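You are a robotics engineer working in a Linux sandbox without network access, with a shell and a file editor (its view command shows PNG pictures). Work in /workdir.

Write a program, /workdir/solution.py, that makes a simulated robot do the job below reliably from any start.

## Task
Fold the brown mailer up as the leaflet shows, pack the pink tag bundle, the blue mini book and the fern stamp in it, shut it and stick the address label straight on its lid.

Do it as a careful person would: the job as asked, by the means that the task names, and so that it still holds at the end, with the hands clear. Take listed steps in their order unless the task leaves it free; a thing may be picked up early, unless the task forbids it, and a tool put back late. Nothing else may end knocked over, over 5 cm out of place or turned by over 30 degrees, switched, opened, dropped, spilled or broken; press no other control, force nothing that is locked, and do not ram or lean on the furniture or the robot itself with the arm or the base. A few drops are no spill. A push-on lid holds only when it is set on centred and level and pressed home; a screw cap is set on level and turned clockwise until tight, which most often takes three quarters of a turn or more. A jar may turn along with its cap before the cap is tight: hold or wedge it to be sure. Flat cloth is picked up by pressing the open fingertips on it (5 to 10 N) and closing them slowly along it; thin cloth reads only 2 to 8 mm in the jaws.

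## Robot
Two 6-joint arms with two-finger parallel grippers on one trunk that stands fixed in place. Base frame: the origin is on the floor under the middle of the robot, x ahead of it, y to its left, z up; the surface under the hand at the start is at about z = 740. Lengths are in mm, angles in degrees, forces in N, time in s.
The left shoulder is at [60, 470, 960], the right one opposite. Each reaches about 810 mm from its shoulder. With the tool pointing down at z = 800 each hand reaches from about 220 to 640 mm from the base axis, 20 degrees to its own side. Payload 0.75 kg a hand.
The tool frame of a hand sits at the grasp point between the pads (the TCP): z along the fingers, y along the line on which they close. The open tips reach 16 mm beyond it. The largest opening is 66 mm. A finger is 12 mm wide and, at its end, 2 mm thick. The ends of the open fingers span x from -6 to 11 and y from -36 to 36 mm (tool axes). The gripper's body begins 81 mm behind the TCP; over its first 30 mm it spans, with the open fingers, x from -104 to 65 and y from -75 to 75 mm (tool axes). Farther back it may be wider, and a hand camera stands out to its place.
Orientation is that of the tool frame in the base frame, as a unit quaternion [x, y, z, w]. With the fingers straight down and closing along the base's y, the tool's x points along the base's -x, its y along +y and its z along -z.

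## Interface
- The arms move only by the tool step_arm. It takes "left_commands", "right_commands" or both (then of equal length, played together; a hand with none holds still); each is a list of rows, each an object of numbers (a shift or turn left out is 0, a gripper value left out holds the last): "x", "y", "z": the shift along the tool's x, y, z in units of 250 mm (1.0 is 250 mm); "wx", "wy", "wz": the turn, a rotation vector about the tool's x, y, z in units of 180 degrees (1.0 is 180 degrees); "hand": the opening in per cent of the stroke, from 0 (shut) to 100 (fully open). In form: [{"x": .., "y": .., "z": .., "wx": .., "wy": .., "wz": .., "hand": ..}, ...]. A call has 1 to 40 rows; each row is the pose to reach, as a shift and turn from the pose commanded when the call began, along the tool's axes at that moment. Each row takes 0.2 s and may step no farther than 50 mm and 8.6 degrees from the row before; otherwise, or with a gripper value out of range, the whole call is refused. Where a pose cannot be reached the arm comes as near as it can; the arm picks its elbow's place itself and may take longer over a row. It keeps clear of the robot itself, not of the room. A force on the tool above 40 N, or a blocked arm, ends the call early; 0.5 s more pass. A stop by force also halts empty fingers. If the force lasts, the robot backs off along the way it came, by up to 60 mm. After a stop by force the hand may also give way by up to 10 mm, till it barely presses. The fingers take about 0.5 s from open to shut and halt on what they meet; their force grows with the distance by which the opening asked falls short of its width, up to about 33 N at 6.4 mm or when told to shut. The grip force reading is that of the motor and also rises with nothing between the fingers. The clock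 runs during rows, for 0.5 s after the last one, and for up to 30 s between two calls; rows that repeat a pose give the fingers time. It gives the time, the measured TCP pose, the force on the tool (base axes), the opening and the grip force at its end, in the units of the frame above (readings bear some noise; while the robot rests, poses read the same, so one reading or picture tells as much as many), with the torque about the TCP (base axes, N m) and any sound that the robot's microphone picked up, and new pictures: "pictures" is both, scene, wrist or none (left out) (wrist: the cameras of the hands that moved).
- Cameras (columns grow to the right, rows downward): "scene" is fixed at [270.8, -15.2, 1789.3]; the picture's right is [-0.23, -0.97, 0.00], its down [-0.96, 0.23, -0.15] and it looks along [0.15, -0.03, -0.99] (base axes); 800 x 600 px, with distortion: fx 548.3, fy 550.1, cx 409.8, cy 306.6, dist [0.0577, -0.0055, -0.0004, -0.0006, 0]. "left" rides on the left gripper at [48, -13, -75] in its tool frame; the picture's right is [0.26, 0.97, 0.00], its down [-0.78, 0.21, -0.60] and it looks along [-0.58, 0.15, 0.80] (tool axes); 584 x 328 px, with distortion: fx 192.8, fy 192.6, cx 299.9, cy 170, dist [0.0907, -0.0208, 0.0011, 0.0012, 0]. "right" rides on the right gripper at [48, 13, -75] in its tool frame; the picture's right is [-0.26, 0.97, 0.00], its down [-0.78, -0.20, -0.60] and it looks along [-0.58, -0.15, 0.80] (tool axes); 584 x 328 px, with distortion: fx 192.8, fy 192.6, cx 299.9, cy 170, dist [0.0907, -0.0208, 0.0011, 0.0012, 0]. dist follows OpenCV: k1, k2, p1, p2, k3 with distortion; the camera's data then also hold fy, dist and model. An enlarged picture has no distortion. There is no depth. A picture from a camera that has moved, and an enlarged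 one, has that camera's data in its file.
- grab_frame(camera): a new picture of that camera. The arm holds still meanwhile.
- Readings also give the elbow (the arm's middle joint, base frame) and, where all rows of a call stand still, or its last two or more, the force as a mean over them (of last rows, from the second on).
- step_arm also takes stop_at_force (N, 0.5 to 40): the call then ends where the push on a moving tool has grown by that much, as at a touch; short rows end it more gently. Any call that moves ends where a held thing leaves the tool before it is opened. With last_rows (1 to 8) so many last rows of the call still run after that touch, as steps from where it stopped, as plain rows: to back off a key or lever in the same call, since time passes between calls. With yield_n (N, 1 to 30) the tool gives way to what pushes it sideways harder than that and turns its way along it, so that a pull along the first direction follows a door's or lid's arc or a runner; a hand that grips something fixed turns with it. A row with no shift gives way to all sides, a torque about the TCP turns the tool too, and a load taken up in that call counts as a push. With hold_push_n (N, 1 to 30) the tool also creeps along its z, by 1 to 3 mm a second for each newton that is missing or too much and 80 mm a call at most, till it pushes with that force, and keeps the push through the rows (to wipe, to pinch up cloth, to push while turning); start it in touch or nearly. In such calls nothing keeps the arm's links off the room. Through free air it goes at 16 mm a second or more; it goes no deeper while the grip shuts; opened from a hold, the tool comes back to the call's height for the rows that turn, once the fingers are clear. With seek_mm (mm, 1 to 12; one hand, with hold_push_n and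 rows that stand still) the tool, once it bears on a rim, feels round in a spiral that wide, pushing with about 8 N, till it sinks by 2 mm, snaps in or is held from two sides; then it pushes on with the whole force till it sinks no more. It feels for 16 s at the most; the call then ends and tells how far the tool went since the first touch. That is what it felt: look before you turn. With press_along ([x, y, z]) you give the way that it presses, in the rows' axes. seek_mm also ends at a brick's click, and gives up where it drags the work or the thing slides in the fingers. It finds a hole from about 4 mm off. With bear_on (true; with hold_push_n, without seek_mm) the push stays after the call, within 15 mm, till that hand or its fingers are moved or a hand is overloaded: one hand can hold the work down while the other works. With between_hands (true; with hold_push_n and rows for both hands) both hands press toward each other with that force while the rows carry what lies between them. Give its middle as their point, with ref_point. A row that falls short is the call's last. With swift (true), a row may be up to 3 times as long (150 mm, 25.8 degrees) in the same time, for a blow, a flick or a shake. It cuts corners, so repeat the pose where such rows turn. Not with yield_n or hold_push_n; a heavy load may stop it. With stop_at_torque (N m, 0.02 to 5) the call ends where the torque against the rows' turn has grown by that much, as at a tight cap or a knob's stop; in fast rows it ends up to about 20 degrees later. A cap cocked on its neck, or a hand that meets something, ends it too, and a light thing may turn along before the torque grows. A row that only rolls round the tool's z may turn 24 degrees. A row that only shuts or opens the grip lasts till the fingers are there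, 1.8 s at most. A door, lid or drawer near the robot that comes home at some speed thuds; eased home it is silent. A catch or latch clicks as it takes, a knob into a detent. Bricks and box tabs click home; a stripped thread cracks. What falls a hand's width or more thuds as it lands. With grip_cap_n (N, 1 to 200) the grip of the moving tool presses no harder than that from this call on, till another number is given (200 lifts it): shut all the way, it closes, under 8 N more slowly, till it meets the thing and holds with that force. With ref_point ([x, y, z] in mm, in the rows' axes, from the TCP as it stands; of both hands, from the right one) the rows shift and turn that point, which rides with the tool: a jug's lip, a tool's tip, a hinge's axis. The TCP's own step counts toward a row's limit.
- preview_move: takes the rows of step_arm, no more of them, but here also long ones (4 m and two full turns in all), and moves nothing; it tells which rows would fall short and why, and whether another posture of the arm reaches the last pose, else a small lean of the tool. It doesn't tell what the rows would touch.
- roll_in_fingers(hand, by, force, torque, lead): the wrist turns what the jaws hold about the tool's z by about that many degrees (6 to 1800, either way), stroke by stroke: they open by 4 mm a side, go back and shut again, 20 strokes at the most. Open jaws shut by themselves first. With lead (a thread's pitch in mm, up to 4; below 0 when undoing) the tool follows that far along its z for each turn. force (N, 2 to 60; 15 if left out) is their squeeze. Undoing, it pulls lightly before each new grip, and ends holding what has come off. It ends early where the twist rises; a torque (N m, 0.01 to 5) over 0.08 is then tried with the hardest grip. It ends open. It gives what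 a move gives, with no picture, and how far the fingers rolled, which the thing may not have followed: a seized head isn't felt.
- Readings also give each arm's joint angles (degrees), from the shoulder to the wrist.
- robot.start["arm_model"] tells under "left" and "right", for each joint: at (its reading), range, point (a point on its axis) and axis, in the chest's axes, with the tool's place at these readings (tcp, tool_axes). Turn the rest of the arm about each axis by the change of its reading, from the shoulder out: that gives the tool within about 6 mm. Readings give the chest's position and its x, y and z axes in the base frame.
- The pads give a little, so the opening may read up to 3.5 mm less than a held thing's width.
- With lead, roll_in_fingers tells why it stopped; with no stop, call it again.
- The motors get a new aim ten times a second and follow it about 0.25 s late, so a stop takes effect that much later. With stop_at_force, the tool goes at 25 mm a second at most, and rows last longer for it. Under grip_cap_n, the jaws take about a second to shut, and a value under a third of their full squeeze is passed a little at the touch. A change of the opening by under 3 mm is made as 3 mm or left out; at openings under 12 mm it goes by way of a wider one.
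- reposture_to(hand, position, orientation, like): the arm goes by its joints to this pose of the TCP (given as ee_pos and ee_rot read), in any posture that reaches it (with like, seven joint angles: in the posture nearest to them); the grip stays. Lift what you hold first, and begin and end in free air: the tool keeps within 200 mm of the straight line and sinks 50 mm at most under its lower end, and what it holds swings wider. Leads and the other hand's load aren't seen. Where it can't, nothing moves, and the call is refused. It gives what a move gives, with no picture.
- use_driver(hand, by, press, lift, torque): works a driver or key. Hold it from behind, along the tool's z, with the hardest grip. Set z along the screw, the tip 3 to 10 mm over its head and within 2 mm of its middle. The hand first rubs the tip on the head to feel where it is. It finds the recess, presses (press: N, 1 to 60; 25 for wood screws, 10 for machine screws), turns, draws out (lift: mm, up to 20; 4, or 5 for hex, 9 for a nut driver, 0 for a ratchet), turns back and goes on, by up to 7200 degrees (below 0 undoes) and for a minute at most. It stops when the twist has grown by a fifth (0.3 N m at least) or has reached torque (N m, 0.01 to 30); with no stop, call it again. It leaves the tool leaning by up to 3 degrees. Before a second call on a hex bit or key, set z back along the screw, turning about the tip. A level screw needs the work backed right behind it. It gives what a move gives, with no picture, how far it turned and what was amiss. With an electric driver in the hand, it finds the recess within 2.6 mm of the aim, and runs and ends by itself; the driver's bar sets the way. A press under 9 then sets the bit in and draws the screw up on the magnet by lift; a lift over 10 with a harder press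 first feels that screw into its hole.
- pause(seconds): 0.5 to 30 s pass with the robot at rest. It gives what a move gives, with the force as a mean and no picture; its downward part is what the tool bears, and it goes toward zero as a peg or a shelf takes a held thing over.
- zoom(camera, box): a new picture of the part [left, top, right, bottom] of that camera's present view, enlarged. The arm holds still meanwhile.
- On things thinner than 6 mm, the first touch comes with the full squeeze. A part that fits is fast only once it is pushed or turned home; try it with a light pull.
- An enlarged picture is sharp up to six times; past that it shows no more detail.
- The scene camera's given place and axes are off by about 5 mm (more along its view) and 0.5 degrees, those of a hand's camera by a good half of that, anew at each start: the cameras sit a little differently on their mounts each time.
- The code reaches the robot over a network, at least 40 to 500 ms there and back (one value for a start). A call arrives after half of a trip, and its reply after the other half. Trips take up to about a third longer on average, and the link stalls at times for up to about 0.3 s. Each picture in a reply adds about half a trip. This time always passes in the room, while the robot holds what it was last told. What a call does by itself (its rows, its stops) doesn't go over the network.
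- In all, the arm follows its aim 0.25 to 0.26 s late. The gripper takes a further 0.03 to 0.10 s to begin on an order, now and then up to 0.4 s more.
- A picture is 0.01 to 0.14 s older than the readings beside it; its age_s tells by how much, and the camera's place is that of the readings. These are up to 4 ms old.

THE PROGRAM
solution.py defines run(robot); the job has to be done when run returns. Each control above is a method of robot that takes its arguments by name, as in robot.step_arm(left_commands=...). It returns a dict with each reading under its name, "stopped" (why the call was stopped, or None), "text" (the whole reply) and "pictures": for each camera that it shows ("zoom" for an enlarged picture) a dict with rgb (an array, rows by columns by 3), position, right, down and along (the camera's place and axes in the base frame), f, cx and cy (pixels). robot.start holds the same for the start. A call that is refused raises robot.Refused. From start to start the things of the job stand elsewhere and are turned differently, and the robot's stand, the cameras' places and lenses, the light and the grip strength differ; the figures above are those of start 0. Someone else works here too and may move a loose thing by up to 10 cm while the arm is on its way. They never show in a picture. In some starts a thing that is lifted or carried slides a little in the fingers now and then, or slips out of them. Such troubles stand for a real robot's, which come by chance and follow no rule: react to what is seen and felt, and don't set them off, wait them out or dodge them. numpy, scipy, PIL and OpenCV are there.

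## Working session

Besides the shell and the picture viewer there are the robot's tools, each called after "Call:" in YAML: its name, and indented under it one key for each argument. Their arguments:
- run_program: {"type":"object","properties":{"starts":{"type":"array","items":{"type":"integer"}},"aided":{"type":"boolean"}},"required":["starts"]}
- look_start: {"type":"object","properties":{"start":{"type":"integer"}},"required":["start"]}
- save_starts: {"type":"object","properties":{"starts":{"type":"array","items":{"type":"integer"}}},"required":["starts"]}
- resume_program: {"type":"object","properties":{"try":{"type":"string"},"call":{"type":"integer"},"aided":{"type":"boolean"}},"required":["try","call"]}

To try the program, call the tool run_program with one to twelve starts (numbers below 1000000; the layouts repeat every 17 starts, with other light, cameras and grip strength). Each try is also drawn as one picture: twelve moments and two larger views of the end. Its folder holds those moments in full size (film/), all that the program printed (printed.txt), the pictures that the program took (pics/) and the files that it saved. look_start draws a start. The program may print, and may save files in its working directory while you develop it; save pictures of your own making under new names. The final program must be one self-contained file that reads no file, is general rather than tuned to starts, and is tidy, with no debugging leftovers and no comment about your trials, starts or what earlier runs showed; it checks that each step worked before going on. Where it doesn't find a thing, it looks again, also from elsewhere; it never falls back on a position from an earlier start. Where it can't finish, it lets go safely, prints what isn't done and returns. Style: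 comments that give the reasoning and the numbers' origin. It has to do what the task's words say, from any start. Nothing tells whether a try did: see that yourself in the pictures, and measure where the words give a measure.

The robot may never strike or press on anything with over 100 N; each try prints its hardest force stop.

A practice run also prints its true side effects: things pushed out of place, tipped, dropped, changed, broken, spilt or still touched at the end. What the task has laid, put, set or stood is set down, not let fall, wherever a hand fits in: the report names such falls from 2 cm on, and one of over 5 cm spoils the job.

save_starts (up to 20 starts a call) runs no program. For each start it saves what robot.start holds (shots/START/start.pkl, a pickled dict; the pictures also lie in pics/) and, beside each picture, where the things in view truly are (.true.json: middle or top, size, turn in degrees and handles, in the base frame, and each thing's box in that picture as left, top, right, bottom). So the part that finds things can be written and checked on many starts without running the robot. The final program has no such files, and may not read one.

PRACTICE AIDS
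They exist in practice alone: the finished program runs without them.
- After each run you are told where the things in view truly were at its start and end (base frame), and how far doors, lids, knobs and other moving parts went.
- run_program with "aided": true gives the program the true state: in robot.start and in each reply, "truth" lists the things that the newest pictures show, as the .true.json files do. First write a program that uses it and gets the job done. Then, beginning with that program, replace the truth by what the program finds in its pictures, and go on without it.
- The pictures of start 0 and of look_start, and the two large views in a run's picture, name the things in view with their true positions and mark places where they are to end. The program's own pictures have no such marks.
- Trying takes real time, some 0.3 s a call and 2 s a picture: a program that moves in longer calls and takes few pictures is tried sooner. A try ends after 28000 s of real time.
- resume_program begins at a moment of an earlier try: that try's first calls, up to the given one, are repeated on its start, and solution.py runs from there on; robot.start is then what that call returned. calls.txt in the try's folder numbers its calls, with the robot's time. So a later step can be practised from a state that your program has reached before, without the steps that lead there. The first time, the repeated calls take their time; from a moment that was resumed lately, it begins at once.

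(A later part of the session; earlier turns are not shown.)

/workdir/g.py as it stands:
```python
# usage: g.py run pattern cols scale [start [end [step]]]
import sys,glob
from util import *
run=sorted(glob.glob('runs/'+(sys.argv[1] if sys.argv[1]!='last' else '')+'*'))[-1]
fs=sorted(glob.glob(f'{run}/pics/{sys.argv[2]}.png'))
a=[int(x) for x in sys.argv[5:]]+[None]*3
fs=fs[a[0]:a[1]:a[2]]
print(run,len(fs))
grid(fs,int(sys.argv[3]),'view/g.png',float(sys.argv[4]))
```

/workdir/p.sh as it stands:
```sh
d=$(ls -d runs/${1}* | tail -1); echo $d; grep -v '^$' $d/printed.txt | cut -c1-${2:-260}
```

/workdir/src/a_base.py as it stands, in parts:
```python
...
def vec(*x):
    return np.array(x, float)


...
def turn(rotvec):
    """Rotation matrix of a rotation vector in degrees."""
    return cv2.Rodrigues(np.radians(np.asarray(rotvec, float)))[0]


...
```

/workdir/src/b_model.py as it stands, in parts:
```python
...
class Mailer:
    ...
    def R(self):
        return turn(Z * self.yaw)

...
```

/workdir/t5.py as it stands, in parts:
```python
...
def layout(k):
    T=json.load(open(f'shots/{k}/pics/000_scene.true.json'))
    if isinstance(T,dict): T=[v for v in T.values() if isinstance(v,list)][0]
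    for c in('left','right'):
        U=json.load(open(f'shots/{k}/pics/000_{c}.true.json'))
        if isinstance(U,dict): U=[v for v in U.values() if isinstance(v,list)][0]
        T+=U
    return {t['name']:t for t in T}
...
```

```bash
cd /workdir; cat e10.py e11.py mock.py t5.py; cat e8.py e9.py
```

```text
def finger(point,R,side,opening=100): return point-R@vec(0,side*opening*0.33,0)
def lower(R): return -np.sign(R[2,1])
def press(bot,arm,M,u,v,R,opening,force=14):
    low=3+6*abs(R[2,0])
    bot.swing(arm,M.at(u,v,110),R); bot.move({arm:[(M.at(u,v,low+8),None,opening)]}); bot.settle(arm)
    bot.move({arm:[(M.at(u,v,low-1),),(None,None,None,-force*Z)]},step=4)
def unpress(bot,arm,h=80):
    p=arm.pose(arm.aim)[0]; bot.move({arm:[(None,None,None,0*Z),(p+h*Z,)]})
def hook(bot,arm,M,edge,inward,rad,R,top=45):
    s=lower(R); d=M.R@vec(*inward,0); e=M.at(*edge,0); F=lambda p:finger(p,R,s)
    bot.swing(arm,F(e-5*d+100*Z),R); bot.move({arm:[(F(e-5*d+8*Z),None,100)]}); bot.settle(arm)
    bot.move({arm:[(F(e-4*d),None,None,-2*Z)]},step=3)
    bot.move({arm:[(F(e+.5*d),None,None,7*d-2*Z)]+[(None,None,None,7*d+f*Z) for f in (-1,0,1,2)]+[()]},step=1); rep(bot,'pre',M,arm)
    c=e+rad*d; out=lambda a:-d*cosd(a)+Z*sind(a)
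    bot.move({arm:[(F(c+.5*Z+(rad-.8)*out(a)),None,None,-7*out(a)) for a in range(3,top+1,3)]}); rep(bot,'hooked',M,arm)
    bot.move({arm:[(None,None,None,0*Z),(F(e-10*d+rad*sind(top)*Z),)]}); rep(bot,'off',M,arm)
def where(bot,M):
    m=rep(bot,'where',M); return Mailer(m['centre'][0]+OFF[0],m['centre'][1]+OFF[1],wrap(m['yaw']+90)+OFF[2])
def run(link):
    global OFF
    bot,S=begin(link); L,Rr=bot.left,bot.right
    try:
        if not S:
            M=survey(bot); T=true_mailer(link.start); OFF=vec(M.x-T.x,M.y-T.y,M.yaw-T.yaw); print(OFF); save(bot,'survey',M=M,OFF=OFF)
        else: M,OFF=S['M'],S['OFF']
        R=M.R@pointing(90,80,0)
        press(bot,Rr,M,0,-40,R,100,6); rep(bot,'press',M,Rr)
        G=Mailer(390,-20,0)
        bot.move({Rr:[(G.at(0,-40,3),G.R@pointing(90,80,0))]},step=5); rep(bot,'dragged',G,Rr)
        unpress(bot,Rr); M=where(bot,M); B=M.R
        press(bot,Rr,M,200,-40,B@pointing(60,50,0),0); rep(bot,'hold',M,Rr)
        hook(bot,L,M,(205,145.2),(0,-1),63.5,B@pointing(-90,60,80),36)
        unpress(bot,Rr); M=where(bot,M); B=M.R
        press(bot,Rr,M,10,-215,B@pointing(90,88,180-20),100,16); rep(bot,'hold',M,Rr)
        save(bot,'wing',M=M,OFF=OFF)
        R=B@pointing(-90,45,0)
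        bot.move({L:[(M.at(195,190,50),R,0),(M.at(195,155,7),)]}); bot.settle(L)
        bot.move({L:[(M.at(195,135,7),),(M.at(190,120,15),)]},step=5); rep(bot,'under',M,L)
        arc=lambda a,r,v:M.at(61.5+r*cosd(a)+5*sind(a),v,1.5+r*sind(a)-5*cosd(a))
        for a in (20,35,50,70,90):
            bot.move({L:[(arc(b,127,112),) for b in (a-10,a-5,a)]},step=8); rep(bot,a,M,L)
        bot.move({L:[(arc(b,127,112),) for b in range(90,30,-10)]+[(arc(40,127,190),)]},step=15); rep(bot,'off',M,L)
    except Exception as e: print('FAILED',traceback.format_exc()[-700:])
    end()
def finger(point,R,side,opening=100): return point-R@vec(0,side*opening*0.33,0)
def lower(R): return -np.sign(R[2,1])
def press(bot,arm,M,u,v,R,opening,force=14):
    low=3+6*abs(R[2,0])
    bot.swing(arm,M.at(u,v,110),R); bot.move({arm:[(M.at(u,v,low+8),None,opening)]}); bot.settle(arm)
    bot.move({arm:[(M.at(u,v,low-1),),(None,None,None,-force*Z)]},step=4)
def unpress(bot,arm,h=80):
    p=arm.pose(arm.aim)[0]; bot.move({arm:[(None,None,None,0*Z),(p+h*Z,)]})
def hook(bot,arm,M,edge,inward,rad,R,top=45):
    s=lower(R); d=M.R@vec(*inward,0); e=M.at(*edge,0); F=lambda p:finger(p,R,s)
    bot.swing(arm,F(e-5*d+100*Z),R); bot.move({arm:[(F(e-5*d+8*Z),None,100)]}); bot.settle(arm)
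    bot.move({arm:[(F(e-4*d),None,None,-2*Z)]},step=3)
    bot.move({arm:[(F(e+.5*d),None,None,7*d-2*Z)]+[(None,None,None,7*d+f*Z) for f in (-1,0,1,2)]+[()]},step=1); rep(bot,'pre',M,arm)
    c=e+rad*d; out=lambda a:-d*cosd(a)+Z*sind(a)
    bot.move({arm:[(F(c+.5*Z+(rad-.8)*out(a)),None,None,-7*out(a)) for a in range(3,top+1,3)]}); rep(bot,'hooked',M,arm)
    bot.move({arm:[(None,None,None,0*Z),(F(e-10*d+rad*sind(top)*Z),)]}); rep(bot,'off',M,arm)
def where(bot,M):
    m=rep(bot,'where',M); return Mailer(m['centre'][0]+OFF[0],m['centre'][1]+OFF[1],wrap(m['yaw']+90)+OFF[2])

def run(link):
    global OFF
    bot,S=begin(link); L,Rr=bot.left,bot.right
    try:
        M,OFF=S['M'],S['OFF']; B=M.R
        press(bot,Rr,M,190,-40,B@pointing(60,50,0),0); M=where(bot,M)
        first=True
        for tilt,push,dpr in [(t,p,d) for t in (80,65) for p,d in ((3,1),(3,3),(6,1),(6,3),(9,3))]+[(86,5,3),(73,5,3),(55,5,3)]:
            B=M.R; R=B@pointing(-90,tilt,90); arm=L
            s=lower(R); d=B@vec(0,-1,0); e=M.at(200,145.2,0); F=lambda p:finger(p,R,s); rad=63.5
            fp=lambda:M.local(arm.read[0]+arm.read[1]@vec(2,33*s,16))
            ang=lambda:true_folds(bot.link.grab_frame(camera='left')).get('wing L')
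            if first: bot.swing(arm,F(e-5*d+100*Z),R); first=False
            bot.move({arm:[(F(e-5*d+8*Z),R,100)]}); bot.settle(arm)
            bot.move({arm:[(F(e-4*d),None,None,-2*Z)]},step=3); p00=fp()
            bot.move({arm:[(F(e+.5*d),None,None,push*d-2*Z),()]},step=1); p0=fp(); out=[]
            c=e+rad*d; o=lambda a:-d*cosd(a)+Z*sind(a)
            for lo,hi in ((0,6),(6,12)):
                bot.move({arm:[(F(c+(rad-.8)*o(a)),None,None,-push*o(a)) for a in range(lo+dpr,hi+1,dpr)]}); a=ang(); p=fp()
                out.append('ang %s dz %.1f slip %.1f dv %.1f |'%(a,p[2]-p0[2],p[2]-p0[2]-rad*sind(a or 0),p[1]-p0[1]))
            bot.move({arm:[(None,None,None,0*Z),(F(e-10*d+15*Z),)]})
            print(tilt,push,dpr,'slide',p0-p00,*out,'rest',ang())
            m=thing(bot.link.grab_frame(camera='scene'),'brown mailer'); M=Mailer(m['centre'][0]+OFF[0],m['centre'][1]+OFF[1],wrap(m['yaw']+90)+OFF[2])
        hook(bot,L,M,(200,145.2),(0,-1),63.5,M.R@pointing(-90,80,90),45)
        R=M.R@pointing(-90,55,0)
        bot.move({L:[(M.at(200,190,50),R,0),(M.at(200,160,7),),(M.at(200,135,7),),(M.at(200,100,35),),(M.at(200,65,35),)]},step=10); rep(bot,'over',M,L)
        bot.move({L:[(M.at(200,110,60),),(M.at(200,140,80),)]},step=10); rep(bot,'off',M,L)
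        for h in (25,8):
            bot.move({L:[(M.at(200,60,90),M.R@pointing(-90,80,0)),(M.at(200,60,45),),(M.at(200,100,42),),(M.at(200,125,h),)]},step=10); rep(bot,'back',M,L)
            bot.move({L:[(M.at(200,120,90),)]},step=10); rep(bot,'off',M,L)
        save(bot,'wing',M=M,OFF=OFF)
    except Exception as e: print('FAILED',traceback.format_exc()[-700:])
    end()
"""kinematic stand-in: python3 mock.py start  (runs solution.py; checks row limits, reach; renders a crude picture)"""
import sys,pickle,json,copy,numpy as np,cv2
G={'__name__':'__main__'}; exec(compile(open('solution.py').read(),'solution.py','exec'),G); globals().update({k:v for k,v in G.items() if k[0]!='_'})
class Refused(Exception): pass
class Mock:
    Refused=Refused
    def __init__(s,k):
        s.start=pickle.load(open(f'shots/{k}/start.pkl','rb')); T=json.load(open(f'shots/{k}/pics/000_scene.true.json'))
        if isinstance(T,dict): T=[v for v in T.values() if isinstance(v,list)][0]
        s.start['truth']=s.truth=T; s.M=true_mailer(s.start); s.t=0; s.n=0
        s.arms={h:Arm(h,s.start) for h in('left','right')}; s.mount={}
        for h,a in s.arms.items():
            a.w=66; p=s.start['pictures'][h]; tcp,R=a.tool
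            s.mount[h]=(R.T@(p['position']-tcp),R.T@np.column_stack([p['right'],p['down'],p['along']])); a.aim=a.q
    def adopt(s,bot,more):
        for a in bot.arms:
            b=s.arms[a.side]; b.q=a.q.copy(); b.told=a.told; b.aim=b.solve(a.told[0]+a.told[1]@TIP,a.told[1],a.q)
        if 'M' in more: s.M=more['M']
    def pic(s,c):
        p=dict(s.start['pictures'][c])
        if c!='scene':
            a=s.arms[c]; tcp,R=a.chain(a.q)[2:]; p['position']=tcp+R@s.mount[c][0]; p['right'],p['down'],p['along']=(R@s.mount[c][1]).T
        v=View(p); h,w=p['rgb'].shape[:2]; px=np.stack(np.meshgrid(np.arange(w),np.arange(h)),-1).reshape(-1,2)
        i,_=s.M.hits(v.eye,v.eye+v.rays(px)); p['rgb']=np.where(i[:,None]>=0,[170,140,100],[50,100,75]).astype(np.uint8).reshape(h,w,3); return p
    def reply(s,cams=()):
        r={'t':round(s.t,1),'stopped':None,'text':'t: 0','pictures':{c:s.pic(c) for c in cams},'truth':s.truth}; s.n+=1
        for h,a in s.arms.items():
            p,R=a.chain(a.q)[2:]
            r.update({h+'_ee_pos':p,h+'_ee_rot':Rot.from_matrix(R).as_quat(),h+'_joint angles':np.insert(a.q,2,0),h+'_gripper_width':a.w,h+'_contact_force':[0,0,0],h+'_grasp_force':0,h+'_mean force':[0,0,0]})
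        return r
    def land(s,a,p,R,like):
        q=a.solve(p+R@TIP,R,like)
        if q is None or a.margin(q)<-3: raise Refused('unreachable %s %s'%(a.side,p))
        if np.abs(q-a.aim).max()>25 and like is a.aim: print('MOCK: joint jump',a.side,(q-a.aim).round())
        d=q-a.aim; a.way=np.where(abs(d)>1e-3,np.sign(d),a.way); a.aim=q; a.told=(p,R); sag,band=a.lag(q); a.q=np.clip(a.q,q+sag-band,q+sag+band)
    def step_arm(s,pictures=None,**k):
        for h,a in s.arms.items():
            rows=k.get(h+'_commands')
            if not rows: continue
            assert 1<=len(rows)<=40; p0,R0=a.told
            for r in rows:
                p=p0+R0@vec(r['x'],r['y'],r['z'])*250; R=R0@turn(vec(r['wx'],r['wy'],r['wz'])*180)
                if np.linalg.norm(p-a.told[0])>50 or np.linalg.norm(turn_of(R@a.told[1].T))>8.6: raise Refused('row too long %s %s'%(p-a.told[0],turn_of(R@a.told[1].T)))
                s.land(a,p,R,a.aim); a.w=r['hand']*.66
            n=len(rows)
        s.t+=0.2*n+0.7
        return s.reply([h for h in s.arms if k.get(h+'_commands')]*(pictures in('wrist','both'))+['scene']*(pictures in('scene','both')))
    def reposture_to(s,hand,position,orientation,like):
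        s.land(s.arms[hand],vec(*position),Rot.from_quat(orientation).as_matrix(),np.array(like)[JOINTS]); s.t+=2.5; return s.reply()
    def pause(s,seconds): s.t+=seconds; return s.reply()
    def preview_move(s,**k): return {'text':'ok'}
    def grab_frame(s,camera): s.n+=1; return {'text':'','pictures':{camera:s.pic(camera)},'truth':s.truth}
    def zoom(s,camera,box): s.n+=1; return {'text':'','pictures':{'zoom':s.pic(camera)},'truth':s.truth}
if __name__=='__main__':
    G['end']=lambda:None
    for k in sys.argv[1:]:
        m=Mock(int(k)); G['MOCK']=m; import os; os.makedirs('/tmp/mock',exist_ok=True); os.chdir('/tmp/mock'); G['run'](m); os.chdir('/workdir'); print('start',k,'t',round(m.t),'calls',m.n)
import glob,pickle,json,sys,time
exec(''.join(open(f).read() for f in sorted(glob.glob('src/*.py'))))
from util import grid
def layout(k):
    T=json.load(open(f'shots/{k}/pics/000_scene.true.json'))
    if isinstance(T,dict): T=[v for v in T.values() if isinstance(v,list)][0]
    for c in('left','right'):
        U=json.load(open(f'shots/{k}/pics/000_{c}.true.json'))
        if isinstance(U,dict): U=[v for v in U.values() if isinstance(v,list)][0]
        T+=U
    return {t['name']:t for t in T}
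if __name__=='__main__':
  ims=[]
  for k in range(17):
    T=layout(k); im=np.full((330,480,3),255,np.uint8); P=lambda p:np.int32([[(480-q[1])/2,(780-q[0])/2] for q in p])
    m=T['brown mailer']; M=Mailer(*m['centre'][:2],m['yaw']+90)
    for n,p in PANELS.items(): cv2.polylines(im,[P([M.at(u,v,0) for u,v in p[3]])],True,(60,100,150))
    for n,c in (('pink tag bundle',(200,0,255)),('blue mini book',(255,0,0)),('fern stamp',(0,130,0)),('address label',(0,0,0))):
        if n not in T: print(k,'no',n); continue
        t=T[n]; R=turn(Z*t['yaw']); sz=t['size']; c0=vec(*t['centre'])
        cv2.polylines(im,[P([c0+R@vec(a*sz[0]/2,b*sz[1]/2,0) for a,b in((1,1),(1,-1),(-1,-1),(-1,1))])],True,c,2)
        if n=='address label': cv2.polylines(im,[P([c0+R@vec(a*60,38+b*60,0) for a,b in((1,1),(1,-1),(-1,-1),(-1,1))])],True,c,2)
    cv2.line(im,(0,297),(480,297),(0,0,0)); cv2.putText(im,str(k),(5,20),0,.7,(0,0,0)); cv2.rectangle(im,(0,0),(479,329),(150,150,150)); ims.append(im)
  grid(ims,5,'view/g.png',0.75)
def run(link):
    bot=Robot(Spy(link)); offs11(bot); M=true_mailer(link.start); L,Rr=bot.left,bot.right; B=M.R
    try:
        RH=B@axes([0,sind(35),-cosd(35)],[1,0,0])
        bot.swing(Rr,M.at(20,-40,60),RH); bot.move({Rr:[(M.at(20,-40,12),None,0)]}); bot.settle(Rr)
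        bot.move({Rr:[(M.at(20,-40,3),),(None,None,None,-14*Z)]},step=4); report(bot,'hold',M,Rr,False)
        R=B@axes([0,-cosd(65),-sind(65)],[0,1,0])
        F=lambda u,v,w:M.at(u,v,w)-R@vec(0,33,0)
        def rep(t): report(bot,t,M,L)
        def hook(u,piv,rad,top):
            e=piv+rad
            bot.move({L:[(F(u,e+5,50),R,100),(F(u,e+4.5,8),None,100)]}); bot.settle(L)
            bot.move({L:[(F(u,e+3.5,0),None,None,-2*Z)]},step=3)
            bot.move({L:[(F(u,e-.5,0),None,None,B@vec(0,-5,-2))]+[(None,None,None,B@vec(0,-5,f)) for f in (-1,0,1,2)]+[()]},step=1); rep('pre')
        bot.swing(L,F(95,152,50),R); hook(95,89.7,56.8,30)
        arc=lambda a,rad,f:(F(95,89.7+rad*cosd(a),0.5+rad*sind(a)),None,None,-f*B@vec(0,cosd(a),sind(a)))
        for a0 in (0,15,30):
            bot.move({L:[arc(a,56,7) for a in range(a0+3,a0+16,3)]}); rep(a0+15)
        bot.move({L:[arc(45,56,0),(F(95,155,45),)]}); rep('off')
        R2=B@axes([0,-cosd(55),-sind(55)],[1,0,0])
        bot.move({L:[(M.at(95,175,45),R2,0),(M.at(95,160,8),),(M.at(95,135,8),)]})
        for a in (60,90,110,130,150):
            p=lambda a,r=40:M.at(95,89.7+r*cosd(a)+4*sind(a),1.5+r*sind(a)-4*cosd(a))
            bot.move({L:[(p(b),) for b in range(20,a+1,10)]},step=10); rep(('push',a))
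            bot.move({L:[(p(b),) for b in range(a,19,-10)]},step=10); rep('off')
        link.pause(seconds=10); report(bot,'10s',M)
        link.pause(seconds=30); report(bot,'40s',M)
        bot.move({L:[(M.at(95,175,60),)]})
        hook(0,173.1,70.3,30)
        for w,v in ((10,243),(20,241),(35,236),(50,227),(65,210),(75,190),(80,170),(80,150)):
            bot.move({L:[(F(0,v,w),None,None,B@vec(0,-6,0)*np.sqrt(max(0,1-(w/85)**2))-Z*w/85*4)]},step=3); rep(w)
        bot.move({L:[(None,None,None,0*Z),(F(0,150,110),),(F(0,260,110),)]}); rep('off')
    except Failed as e: print('FAILED',e)
    end()
def run(link):
    bot=Robot(Spy(link)); L,Rr=bot.left,bot.right
    try:
        M=survey(bot); T=true_mailer(link.start); B=M.R
        print('fit',M.x,M.y,M.yaw,'true',T.x,T.y,T.yaw,'t',bot.reply['t'])
        for a in bot.arms: print(a.side,a.offsets.round(2).tolist(),a.mount.round(2).tolist())
        print(bot.scene_error)
        if T.y>-10 and T.y<0:
            bot.swing(L,vec(300,200,900),pointing(-90,60,-80)); link.grab_frame(camera='left')
            bot.swing(L,vec(300,100,800),pointing(-90,50,-80)); link.grab_frame(camera='left')
            bot.swing(L,vec(100,100,930),pointing(-60,90,0)); bot.note(link.pause(seconds=0.5))
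            for x in (0,50,70,90,110):
                print(x,link.preview_move(left_commands=[{'x':0,'y':0,'z':0}]+[dict(zip('xyz',map(float,L.told[1].T@vec(x,0,-d)/250))) for d in range(0,200,10)])['text'][:400])
            bot.swing(L,vec(450,200,900),pointing(-90,60,80)); link.grab_frame(camera='left')
        RH=B@pointing(90,55,0)
        bot.swing(Rr,M.at(60,-30,80),RH); bot.move({Rr:[(M.at(60,-30,12),None,0)]}); bot.settle(Rr)
        bot.move({Rr:[(M.at(60,-30,3),),(None,None,None,-14*Z)]},step=4); report(bot,'hold',M,Rr,False)
        R=B@pointing(-90,65,90)
        sg=-np.sign(R[2,1])
        F=lambda u,v,w:M.at(u,v,w)-R@vec(0,33*sg,0)
        def rep(t): report(bot,t,M,L)
        def hook(u,piv,rad,top):
            e=piv+rad
            bot.move({L:[(F(u,e+5,50),R,100),(F(u,e+4.5,8),None,100)]}); bot.settle(L)
            bot.move({L:[(F(u,e+3.5,0),None,None,-2*Z)]},step=3); rep('down')
            bot.move({L:[(F(u,e-.5,0),None,None,B@vec(0,-7,-2))]+[(None,None,None,B@vec(0,-7,f)) for f in (-1,0,1,2)]+[()]},step=1); rep('pre')
        bot.swing(L,F(95,152,80),R); hook(95,89.7,56.8,30)
        arc=lambda a,rad,f:(F(95,89.7+rad*cosd(a),0.5+rad*sind(a)),None,None,-f*B@vec(0,cosd(a),sind(a)))
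        bot.move({L:[arc(a,56,7) for a in range(3,46,3)]}); rep(45)
        bot.move({L:[arc(45,56,0),(F(95,155,45),)]}); rep('off')
        R2=B@pointing(-90,55,0)
        bot.move({L:[(M.at(95,175,45),R2,0),(M.at(95,160,8),),(M.at(95,140,10),)]})
        p=lambda a,r=45:M.at(95,89.7+r*cosd(a)+6*sind(a)**2,1.5+r*sind(a)-3*cosd(a))
        for a,wait in ((90,0),(90,0),(90,0),(90,30),(140,0),(165,0),(178,0),(178,10)):
            bot.move({L:[(p(b),) for b in list(range(40,a,10))+[a]]},step=10)
            if wait: link.pause(seconds=wait)
            rep(('push',a,wait))
            bot.move({L:[(p(b),) for b in range(a,25,-10)]},step=10); rep('off')
        link.pause(seconds=20); report(bot,'20s',M)
    except Failed as e: print('FAILED',e)
    end()
```

View /workdir/start0/pics/000_scene.png

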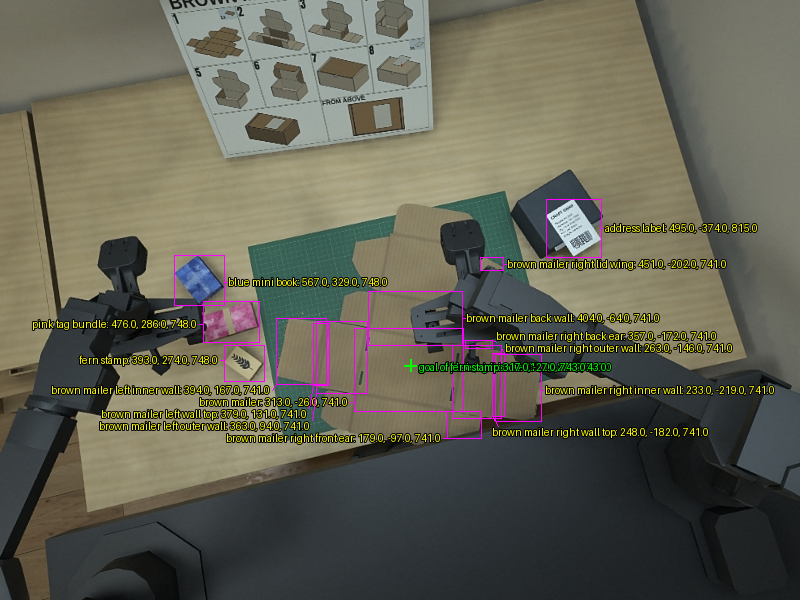

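```bash
cd /workdir; ls -lt view | head -30; ls runs/002_start0/pics runs/003_start0/pics | head -60; cat util.py
```

```text
total 12516
-rw-r--r-- 1 agent agent  367029 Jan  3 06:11 g.png
-rw-r--r-- 1 agent agent 1597493 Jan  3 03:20 o.png
-rw-r--r-- 1 agent agent 3209874 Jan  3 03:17 all2.png
-rw-r--r-- 1 agent agent 3829423 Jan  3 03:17 all1.png
-rw-r--r-- 1 agent agent 3803207 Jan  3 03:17 all0.png
runs/002_start0/pics:
000_left.json
000_left.png
000_right.json
000_right.png
000_scene.json
000_scene.png
003_scene.json
003_scene.png
004_zoom.json
004_zoom.png
005_zoom.json
005_zoom.png
006_zoom.json
006_zoom.png
007_zoom.json
007_zoom.png
008_zoom.json
008_zoom.png
009_zoom.json
009_zoom.png
010_zoom.json
010_zoom.png
011_zoom.json
011_zoom.png
012_zoom.json
012_zoom.png
013_zoom.json
013_zoom.png

runs/003_start0/pics:
000_left.json
000_left.png
000_right.json
000_right.png
000_scene.json
000_scene.png
004_zoom.json
004_zoom.png
005_zoom.json
005_zoom.png
007_zoom.json
007_zoom.png
008_zoom.json
008_zoom.png
011_zoom.json
011_zoom.png
013_zoom.json
013_zoom.png
017_left.json
017_left.png
017_scene.json
017_scene.png
import numpy as np, cv2, json
def loadpic(path):
    d=json.load(open(path+'.json'))
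    for k in ('position','right','down','along'): d[k]=np.array(d[k],float)
    d['rgb']=cv2.imread(path+'.png')[:,:,::-1].copy()
    return d
def project(p,P):
    P=np.asarray(P,float)-p['position']
    z=P@p['along']; x=P@p['right']/z; y=P@p['down']/z
    if p.get('dist') is not None:
        k1,k2,p1,p2,k3=p['dist']; r2=x*x+y*y; f=1+k1*r2+k2*r2*r2+k3*r2**3
        x,y=x*f+2*p1*x*y+p2*(r2+2*x*x),y*f+p1*(r2+2*y*y)+2*p2*x*y
    return np.stack([p['cx']+p['f']*x,p['cy']+p.get('fy',p['f'])*y],-1)
def ortho(p,c,yaw,ur,vr,z,res):
    a=np.radians(yaw); U=np.array([np.cos(a),np.sin(a),0]);V=np.array([-np.sin(a),np.cos(a),0])
    u=np.arange(ur[1],ur[0],-res); v=np.arange(vr[1],vr[0],-res)
    P=np.array([c[0],c[1],z])+u[:,None,None]*U+v[None,:,None]*V
    m=project(p,P).astype(np.float32)
    return cv2.remap(p['rgb'],m[...,0],m[...,1],cv2.INTER_LINEAR)
def grid(files,cols,out,scale=1.0,labels=True):
    ims=[]
    for f in files:
        im=cv2.imread(f) if isinstance(f,str) else f
        ims.append(im)
    w=int(max(i.shape[1] for i in ims)*scale); h=int(max(i.shape[0] for i in ims)*scale)
    res=[]
    for f,im in zip(files,ims):
        s=min(w/im.shape[1],h/im.shape[0]); im=cv2.resize(im,None,fx=s,fy=s,interpolation=cv2.INTER_AREA)
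        c=np.zeros((h,w,3),np.uint8); c[:im.shape[0],:im.shape[1]]=im[:h,:w]
        if labels and isinstance(f,str): cv2.putText(c,f.split('/')[-1][:-4],(4,16),0,0.55,(0,255,255),1)
        res.append(c)
    while len(res)%cols: res.append(res[0]*0)
    cv2.imwrite(out,np.vstack([np.hstack(res[i:i+cols]) for i in range(0,len(res),cols)]))
```

```bash
cd /workdir; python3 g.py 002 '*zoom' 4 0.55
```

```text
runs/002_start0 10
```

View /workdir/view/g.png

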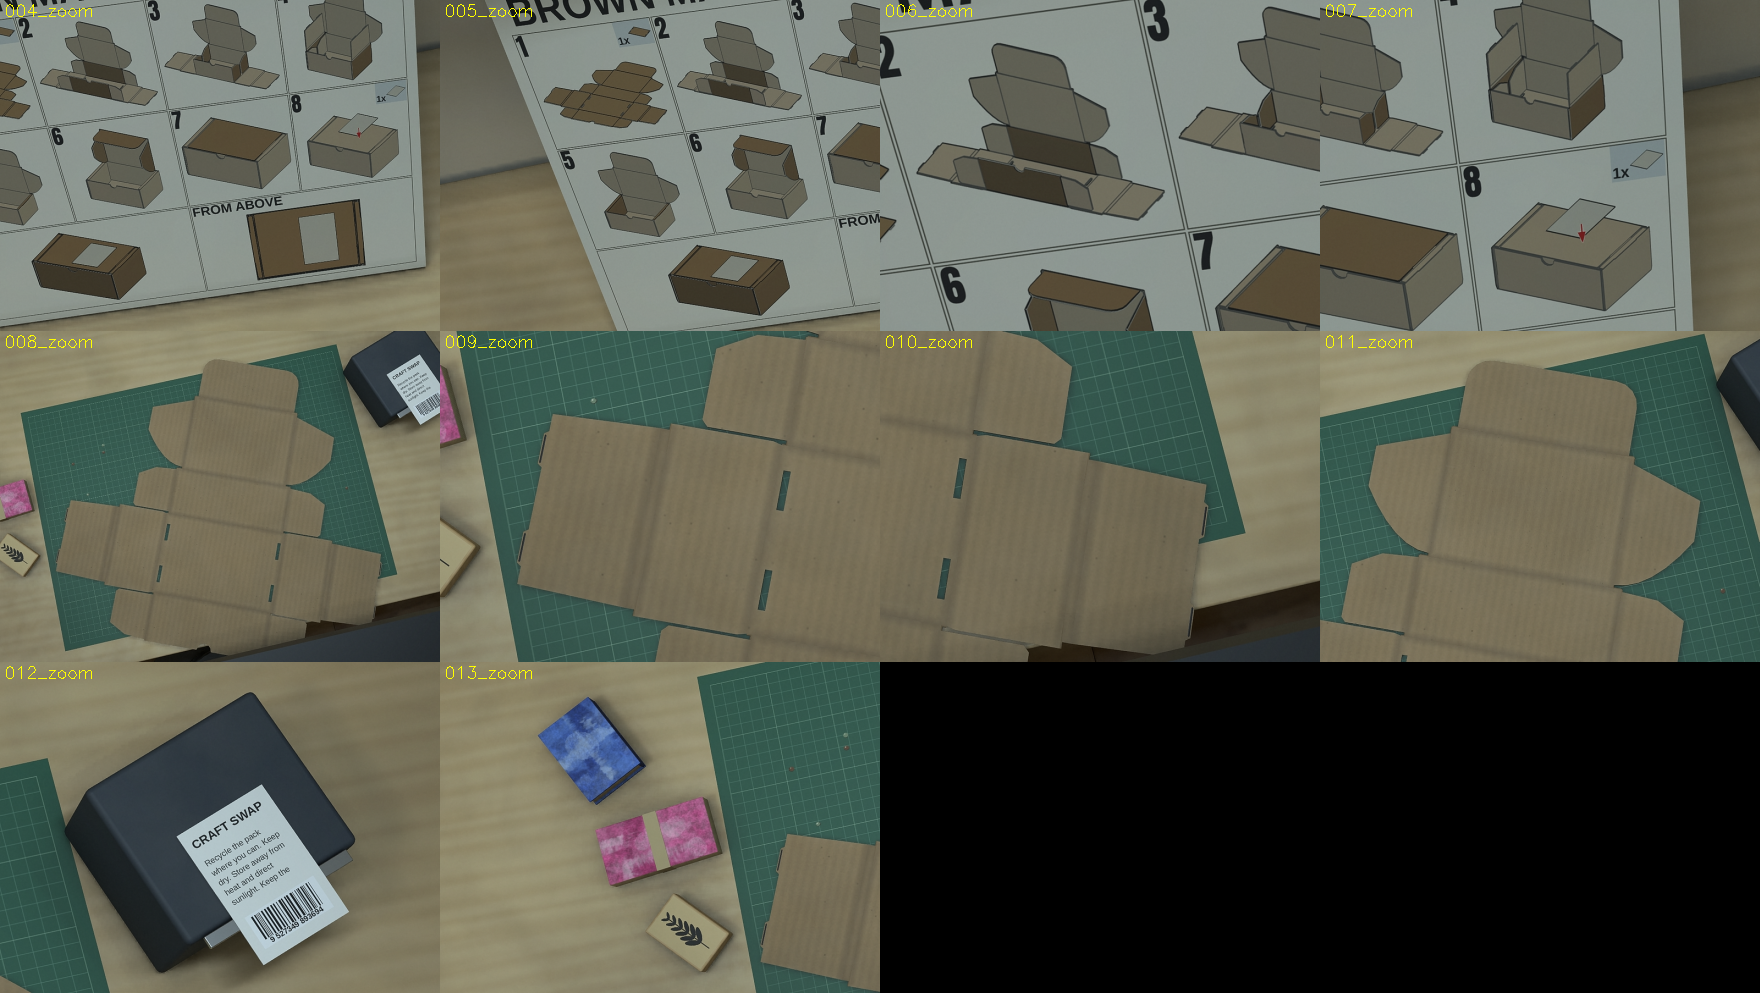

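```bash
cd /workdir; python3 t5.py; python3 - <<'E'
exec(open('t5.py').read().split("if __name__")[0])
for k in range(17):
    T=layout(k); m=T['brown mailer']; l=T['address label']; R=turn(Z*l['yaw'])
    c=[vec(*l['centre'])+R@vec(a*60,38+b*60,0) for a,b in((1,1),(1,-1),(-1,-1),(-1,1))]+[vec(*l['centre'])+R@vec(a*30,-45,0) for a in(1,-1)]
    top=max(c,key=lambda p:p[1]); its=[]
    for n in('pink tag bundle','blue mini book','fern stamp'):
        t=T[n]; R=turn(Z*t['yaw']); sz=t['size']; p=min([vec(*t['centre'])+R@vec(a*sz[0]/2,b*sz[1]/2,0) for a,b in((1,1),(1,-1),(-1,-1),(-1,1))],key=lambda p:p[1]); its.append(p[:2].round().astype(int).tolist())
    print(k,m['centre'][:2],round(m['yaw']+90),'feeder',top[:2].round(),'xmin',round(min(p[0] for p in c)),'items',sorted(its))
E
```

```text
0 [313.0, -26.0] -23 feeder [ 568. -285.] xmin 443 items [[384, 239], [455, 237], [545, 288]]
1 [297.0, 7.0] -5 feeder [ 409. -244.] xmin 373 items [[346, 325], [401, 319], [526, 337]]
2 [288.0, 17.0] 3 feeder [ 377. -269.] xmin 326 items [[356, 362], [459, 286], [556, 284]]
3 [312.0, 33.0] 21 feeder [ 423. -301.] xmin 384 items [[372, 242], [513, 289], [547, 295]]
4 [301.0, -63.0] 13 feeder [ 364. -382.] xmin 309 items [[309, 242], [417, 253], [521, 248]]
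5 [280.0, -38.0] 16 feeder [ 458. -281.] xmin 349 items [[339, 304], [459, 280], [526, 251]]
6 [317.0, 68.0] 5 feeder [ 472. -214.] xmin 409 items [[347, 366], [487, 301], [581, 322]]
7 [311.0, -17.0] 23 feeder [ 536. -322.] xmin 440 items [[381, 310], [481, 306], [552, 296]]
8 [266.0, 2.0] -27 feeder [ 499. -251.] xmin 363 items [[346, 287], [450, 292], [551, 332]]
9 [366.0, -118.0] -24 feeder [ 479. -353.] xmin 370 items [[379, 184], [470, 257], [600, 247]]
10 [306.0, 71.0] 16 feeder [ 531. -235.] xmin 420 items [[398, 312], [456, 310], [577, 334]]
11 [289.0, -8.0] -1 feeder [ 396. -226.] xmin 368 items [[297, 354], [418, 309], [510, 359]]
12 [314.0, -55.0] 8 feeder [ 455. -332.] xmin 313 items [[282, 266], [418, 284], [520, 239]]
13 [314.0, -12.0] -22 feeder [ 484. -300.] xmin 356 items [[396, 260], [500, 281], [523, 313]]
14 [291.0, -12.0] -19 feeder [ 335. -295.] xmin 310 items [[319, 361], [432, 319], [543, 338]]
15 [310.0, 61.0] 11 feeder [ 457. -277.] xmin 417 items [[388, 347], [504, 285], [620, 323]]
16 [332.0, -29.0] 3 feeder [ 443. -283.] xmin 327 items [[310, 256], [456, 348], [556, 296]]
```

View /workdir/view/g.png

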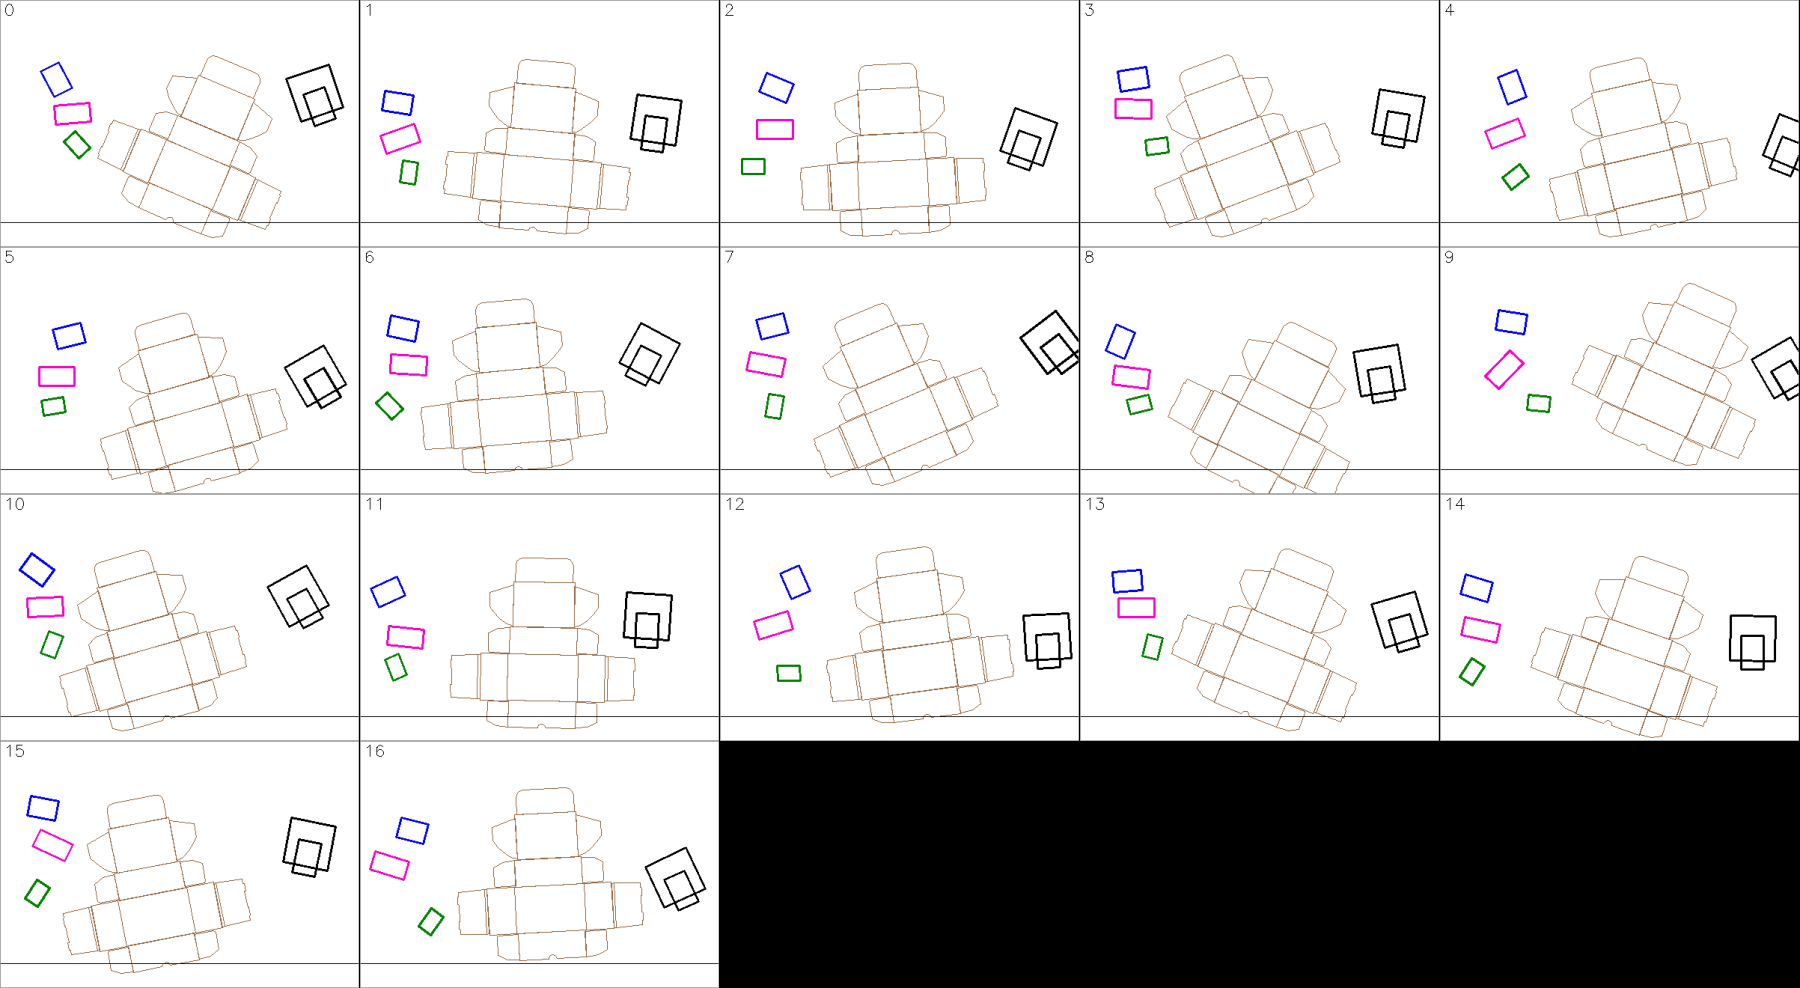

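```bash
cd /workdir; sh p.sh 017; sh p.sh 018; cat runs/017*/calls.txt | sed -n 58,70p | cut -c1-200
```

```text
runs/017_start16
[336, 224, 152, 154, 149, 116, 155, 160, 185, 183, 200, 166, 108, 169, 133, 147, 170, 167, 153] 0.3106832056957909
[-2.9  4.2  0.9]
CHECKPOINT survey call 59
66 press  tip [ -2. -38.   4.] err [-2.   1.8  1. ] F [ 2.  2. 12.]  @332,-29,741 y3 t0
68 dragged  tip [ -9. -37.   3.] err [-9.4  3.5  0.3] F [-8. -6. 10.]  @371,-21,741 y3 t0
70 where   @371,-21,742 y3 t0
77 hold  tip [201. -39.   6.] err [ 1.   0.8 -0.3] F [-2. -1. 16.]  @371,-21,742 y3 t0
85 pre  tip [209. 112.  16.] err [-1.9 -4.6  0.1] F [-8. 16.  2.]  @373,-26,742 y4 t0
87 hooked  tip [185.  75.  51.] err [-25.2 -29.2  -2.2] F [ 3. -1. -4.]  @373,-26,742 y4 t0
89 off  tip [211. 129.  51.] err [ 0.5  2.1 -2.2] F [ 9. -5. -2.]  @373,-26,742 y4 t0
91 where   @374,-26,742 y4 t0
98 hold  tip [  12. -215.    2.] err [2.5 0.5 0.3] F [ 2.  2. 14.]  @374,-25,742 y4 t0
CHECKPOINT wing call 98
104 under  tip [190. 119.  17.] err [-0.  -1.5  2. ] F [-0.  0. -4.]  @374,-25,742 y4 t0
106 20  tip [182. 111.  40.] err [-0.4 -1.   0.2] F [ 8. -3. -5.]  @374,-25,742 y4 t0
108 35  tip [168. 111.  70.] err [-0.4 -1.  -0.4] F [ 7. -4. -4.]  @374,-25,742 y4 t0
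110 50  tip [146. 110.  96.] err [-0.6 -1.5  0.2] F [ 7. -4. -4.]  @374,-25,742 y4 t0
112 70  tip [110. 110. 118.] err [ 0.4 -1.8 -1.1] F [ 6. -4. -3.]  @374,-25,742 y4 t0
114 90  tip [ 67. 111. 129.] err [ 0.3 -0.6  0.9] F [ 6. -5. -1.]  @374,-25,742 y4 t0
116 off  tip [164. 191.  80.] err [1.7 0.6 0.8] F [ 6. -2. -4.]  @374,-26,742 y4 t0
runs/018_start16
65 where   @332,-29,742 y3 t0
80 3 1 slide [-3.8 -3.9 -0.9] ang 1.1 dz 15.9 slip 14.6 dv -24.7 | ang 1.1 dz 22.4 slip 21.1 dv -24.1 | rest 1.1
80 3 3 slide [-4.3 -5.5  0. ] ang 6.2 dz 5.5 slip -1.3 dv -0.8 | ang 12.0 dz 11.8 slip -1.4 dv -1.5 | rest 0.0
80 6 1 slide [-28.4 -35.3   0.3] ang 0.0 dz 9.7 slip 9.7 dv -3.3 | ang 0.0 dz 16.3 slip 16.3 dv -3.9 | rest 0.0
80 6 3 slide [-4.6 -8.4  0.5] ang 3.9 dz 4.6 slip 0.2 dv -0.7 | ang 9.7 dz 10.8 slip 0.1 dv -1.3 | rest 0.0
80 9 3 slide [-4.3 -7.7 -0.2] ang 7.1 dz 7.8 slip -0.0 dv -2.8 | ang 11.8 dz 13.2 slip 0.2 dv -3.2 | rest 0.1
65 3 1 slide [-3.2 -4.1 -0.8] ang 8.6 dz 10.0 slip 0.5 dv -1.6 | ang 13.4 dz 15.1 slip 0.4 dv -2.7 | rest 0.1
65 3 3 slide [-4.6 -4.2 -0. ] ang 5.1 dz 5.8 slip 0.2 dv 0.2 | ang 9.9 dz 11.4 slip 0.5 dv -0.7 | rest 0.0
65 6 1 slide [-2.  -6.6  0.4] ang 4.2 dz 4.7 slip 0.1 dv -0.3 | ang 12.0 dz 13.4 slip 0.2 dv -1.6 | rest 0.1
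65 6 3 slide [-3.7 -7.2  0.5] ang 4.4 dz 4.7 slip -0.1 dv 0.3 | ang 11.3 dz 12.1 slip -0.4 dv -0.6 | rest 0.0
65 9 3 slide [ -4.7 -10.6   0.5] ang 6.6 dz 7.5 slip 0.2 dv -2.3 | ang 11.4 dz 12.4 slip -0.2 dv -3.0 | rest 0.0
86 5 3 slide [-2.9 -8.2  0.5] ang 6.0 dz 6.5 slip -0.1 dv 0.1 | ang 12.4 dz 13.4 slip -0.2 dv -0.7 | rest 0.0
73 5 3 slide [-4.5 -8.9  0.4] ang 7.6 dz 8.8 slip 0.4 dv -0.3 | ang 12.9 dz 14.6 slip 0.5 dv -1.2 | rest 0.0
FAILED Traceback (most recent call last):
  File "solution.py", line 729, in run
    bot.move({arm:[(F(e-5*d+8*Z),R,100)]}); bot.settle(arm)
    ~~~~~~~~^^^^^^^^^^^^^^^^^^^^^^^^^^^^^^
  File "solution.py", line 412, in move
    rows = self.plan(paths, step)
  File "solution.py", line 405, in plan
    raise Failed('the %s hand cannot reach %s' % (arm.side, np.round(goal[arm][0])))
<run_path>.Failed: the left hand cannot reach [529. 105. 767.]
58 68.9 s grab_frame
59 70.9 s reposture_to
60 74.3 s reposture_to
61 75.7 s step_arm
62 76.8 s step_arm
63 77.6 s step_arm
64 78.4 s step_arm
65 80.1 s step_arm
66 80.2 s grab_frame
67 83.3 s step_arm
68 83.5 s grab_frame
69 85.4 s step_arm
70 85.5 s grab_frame
```

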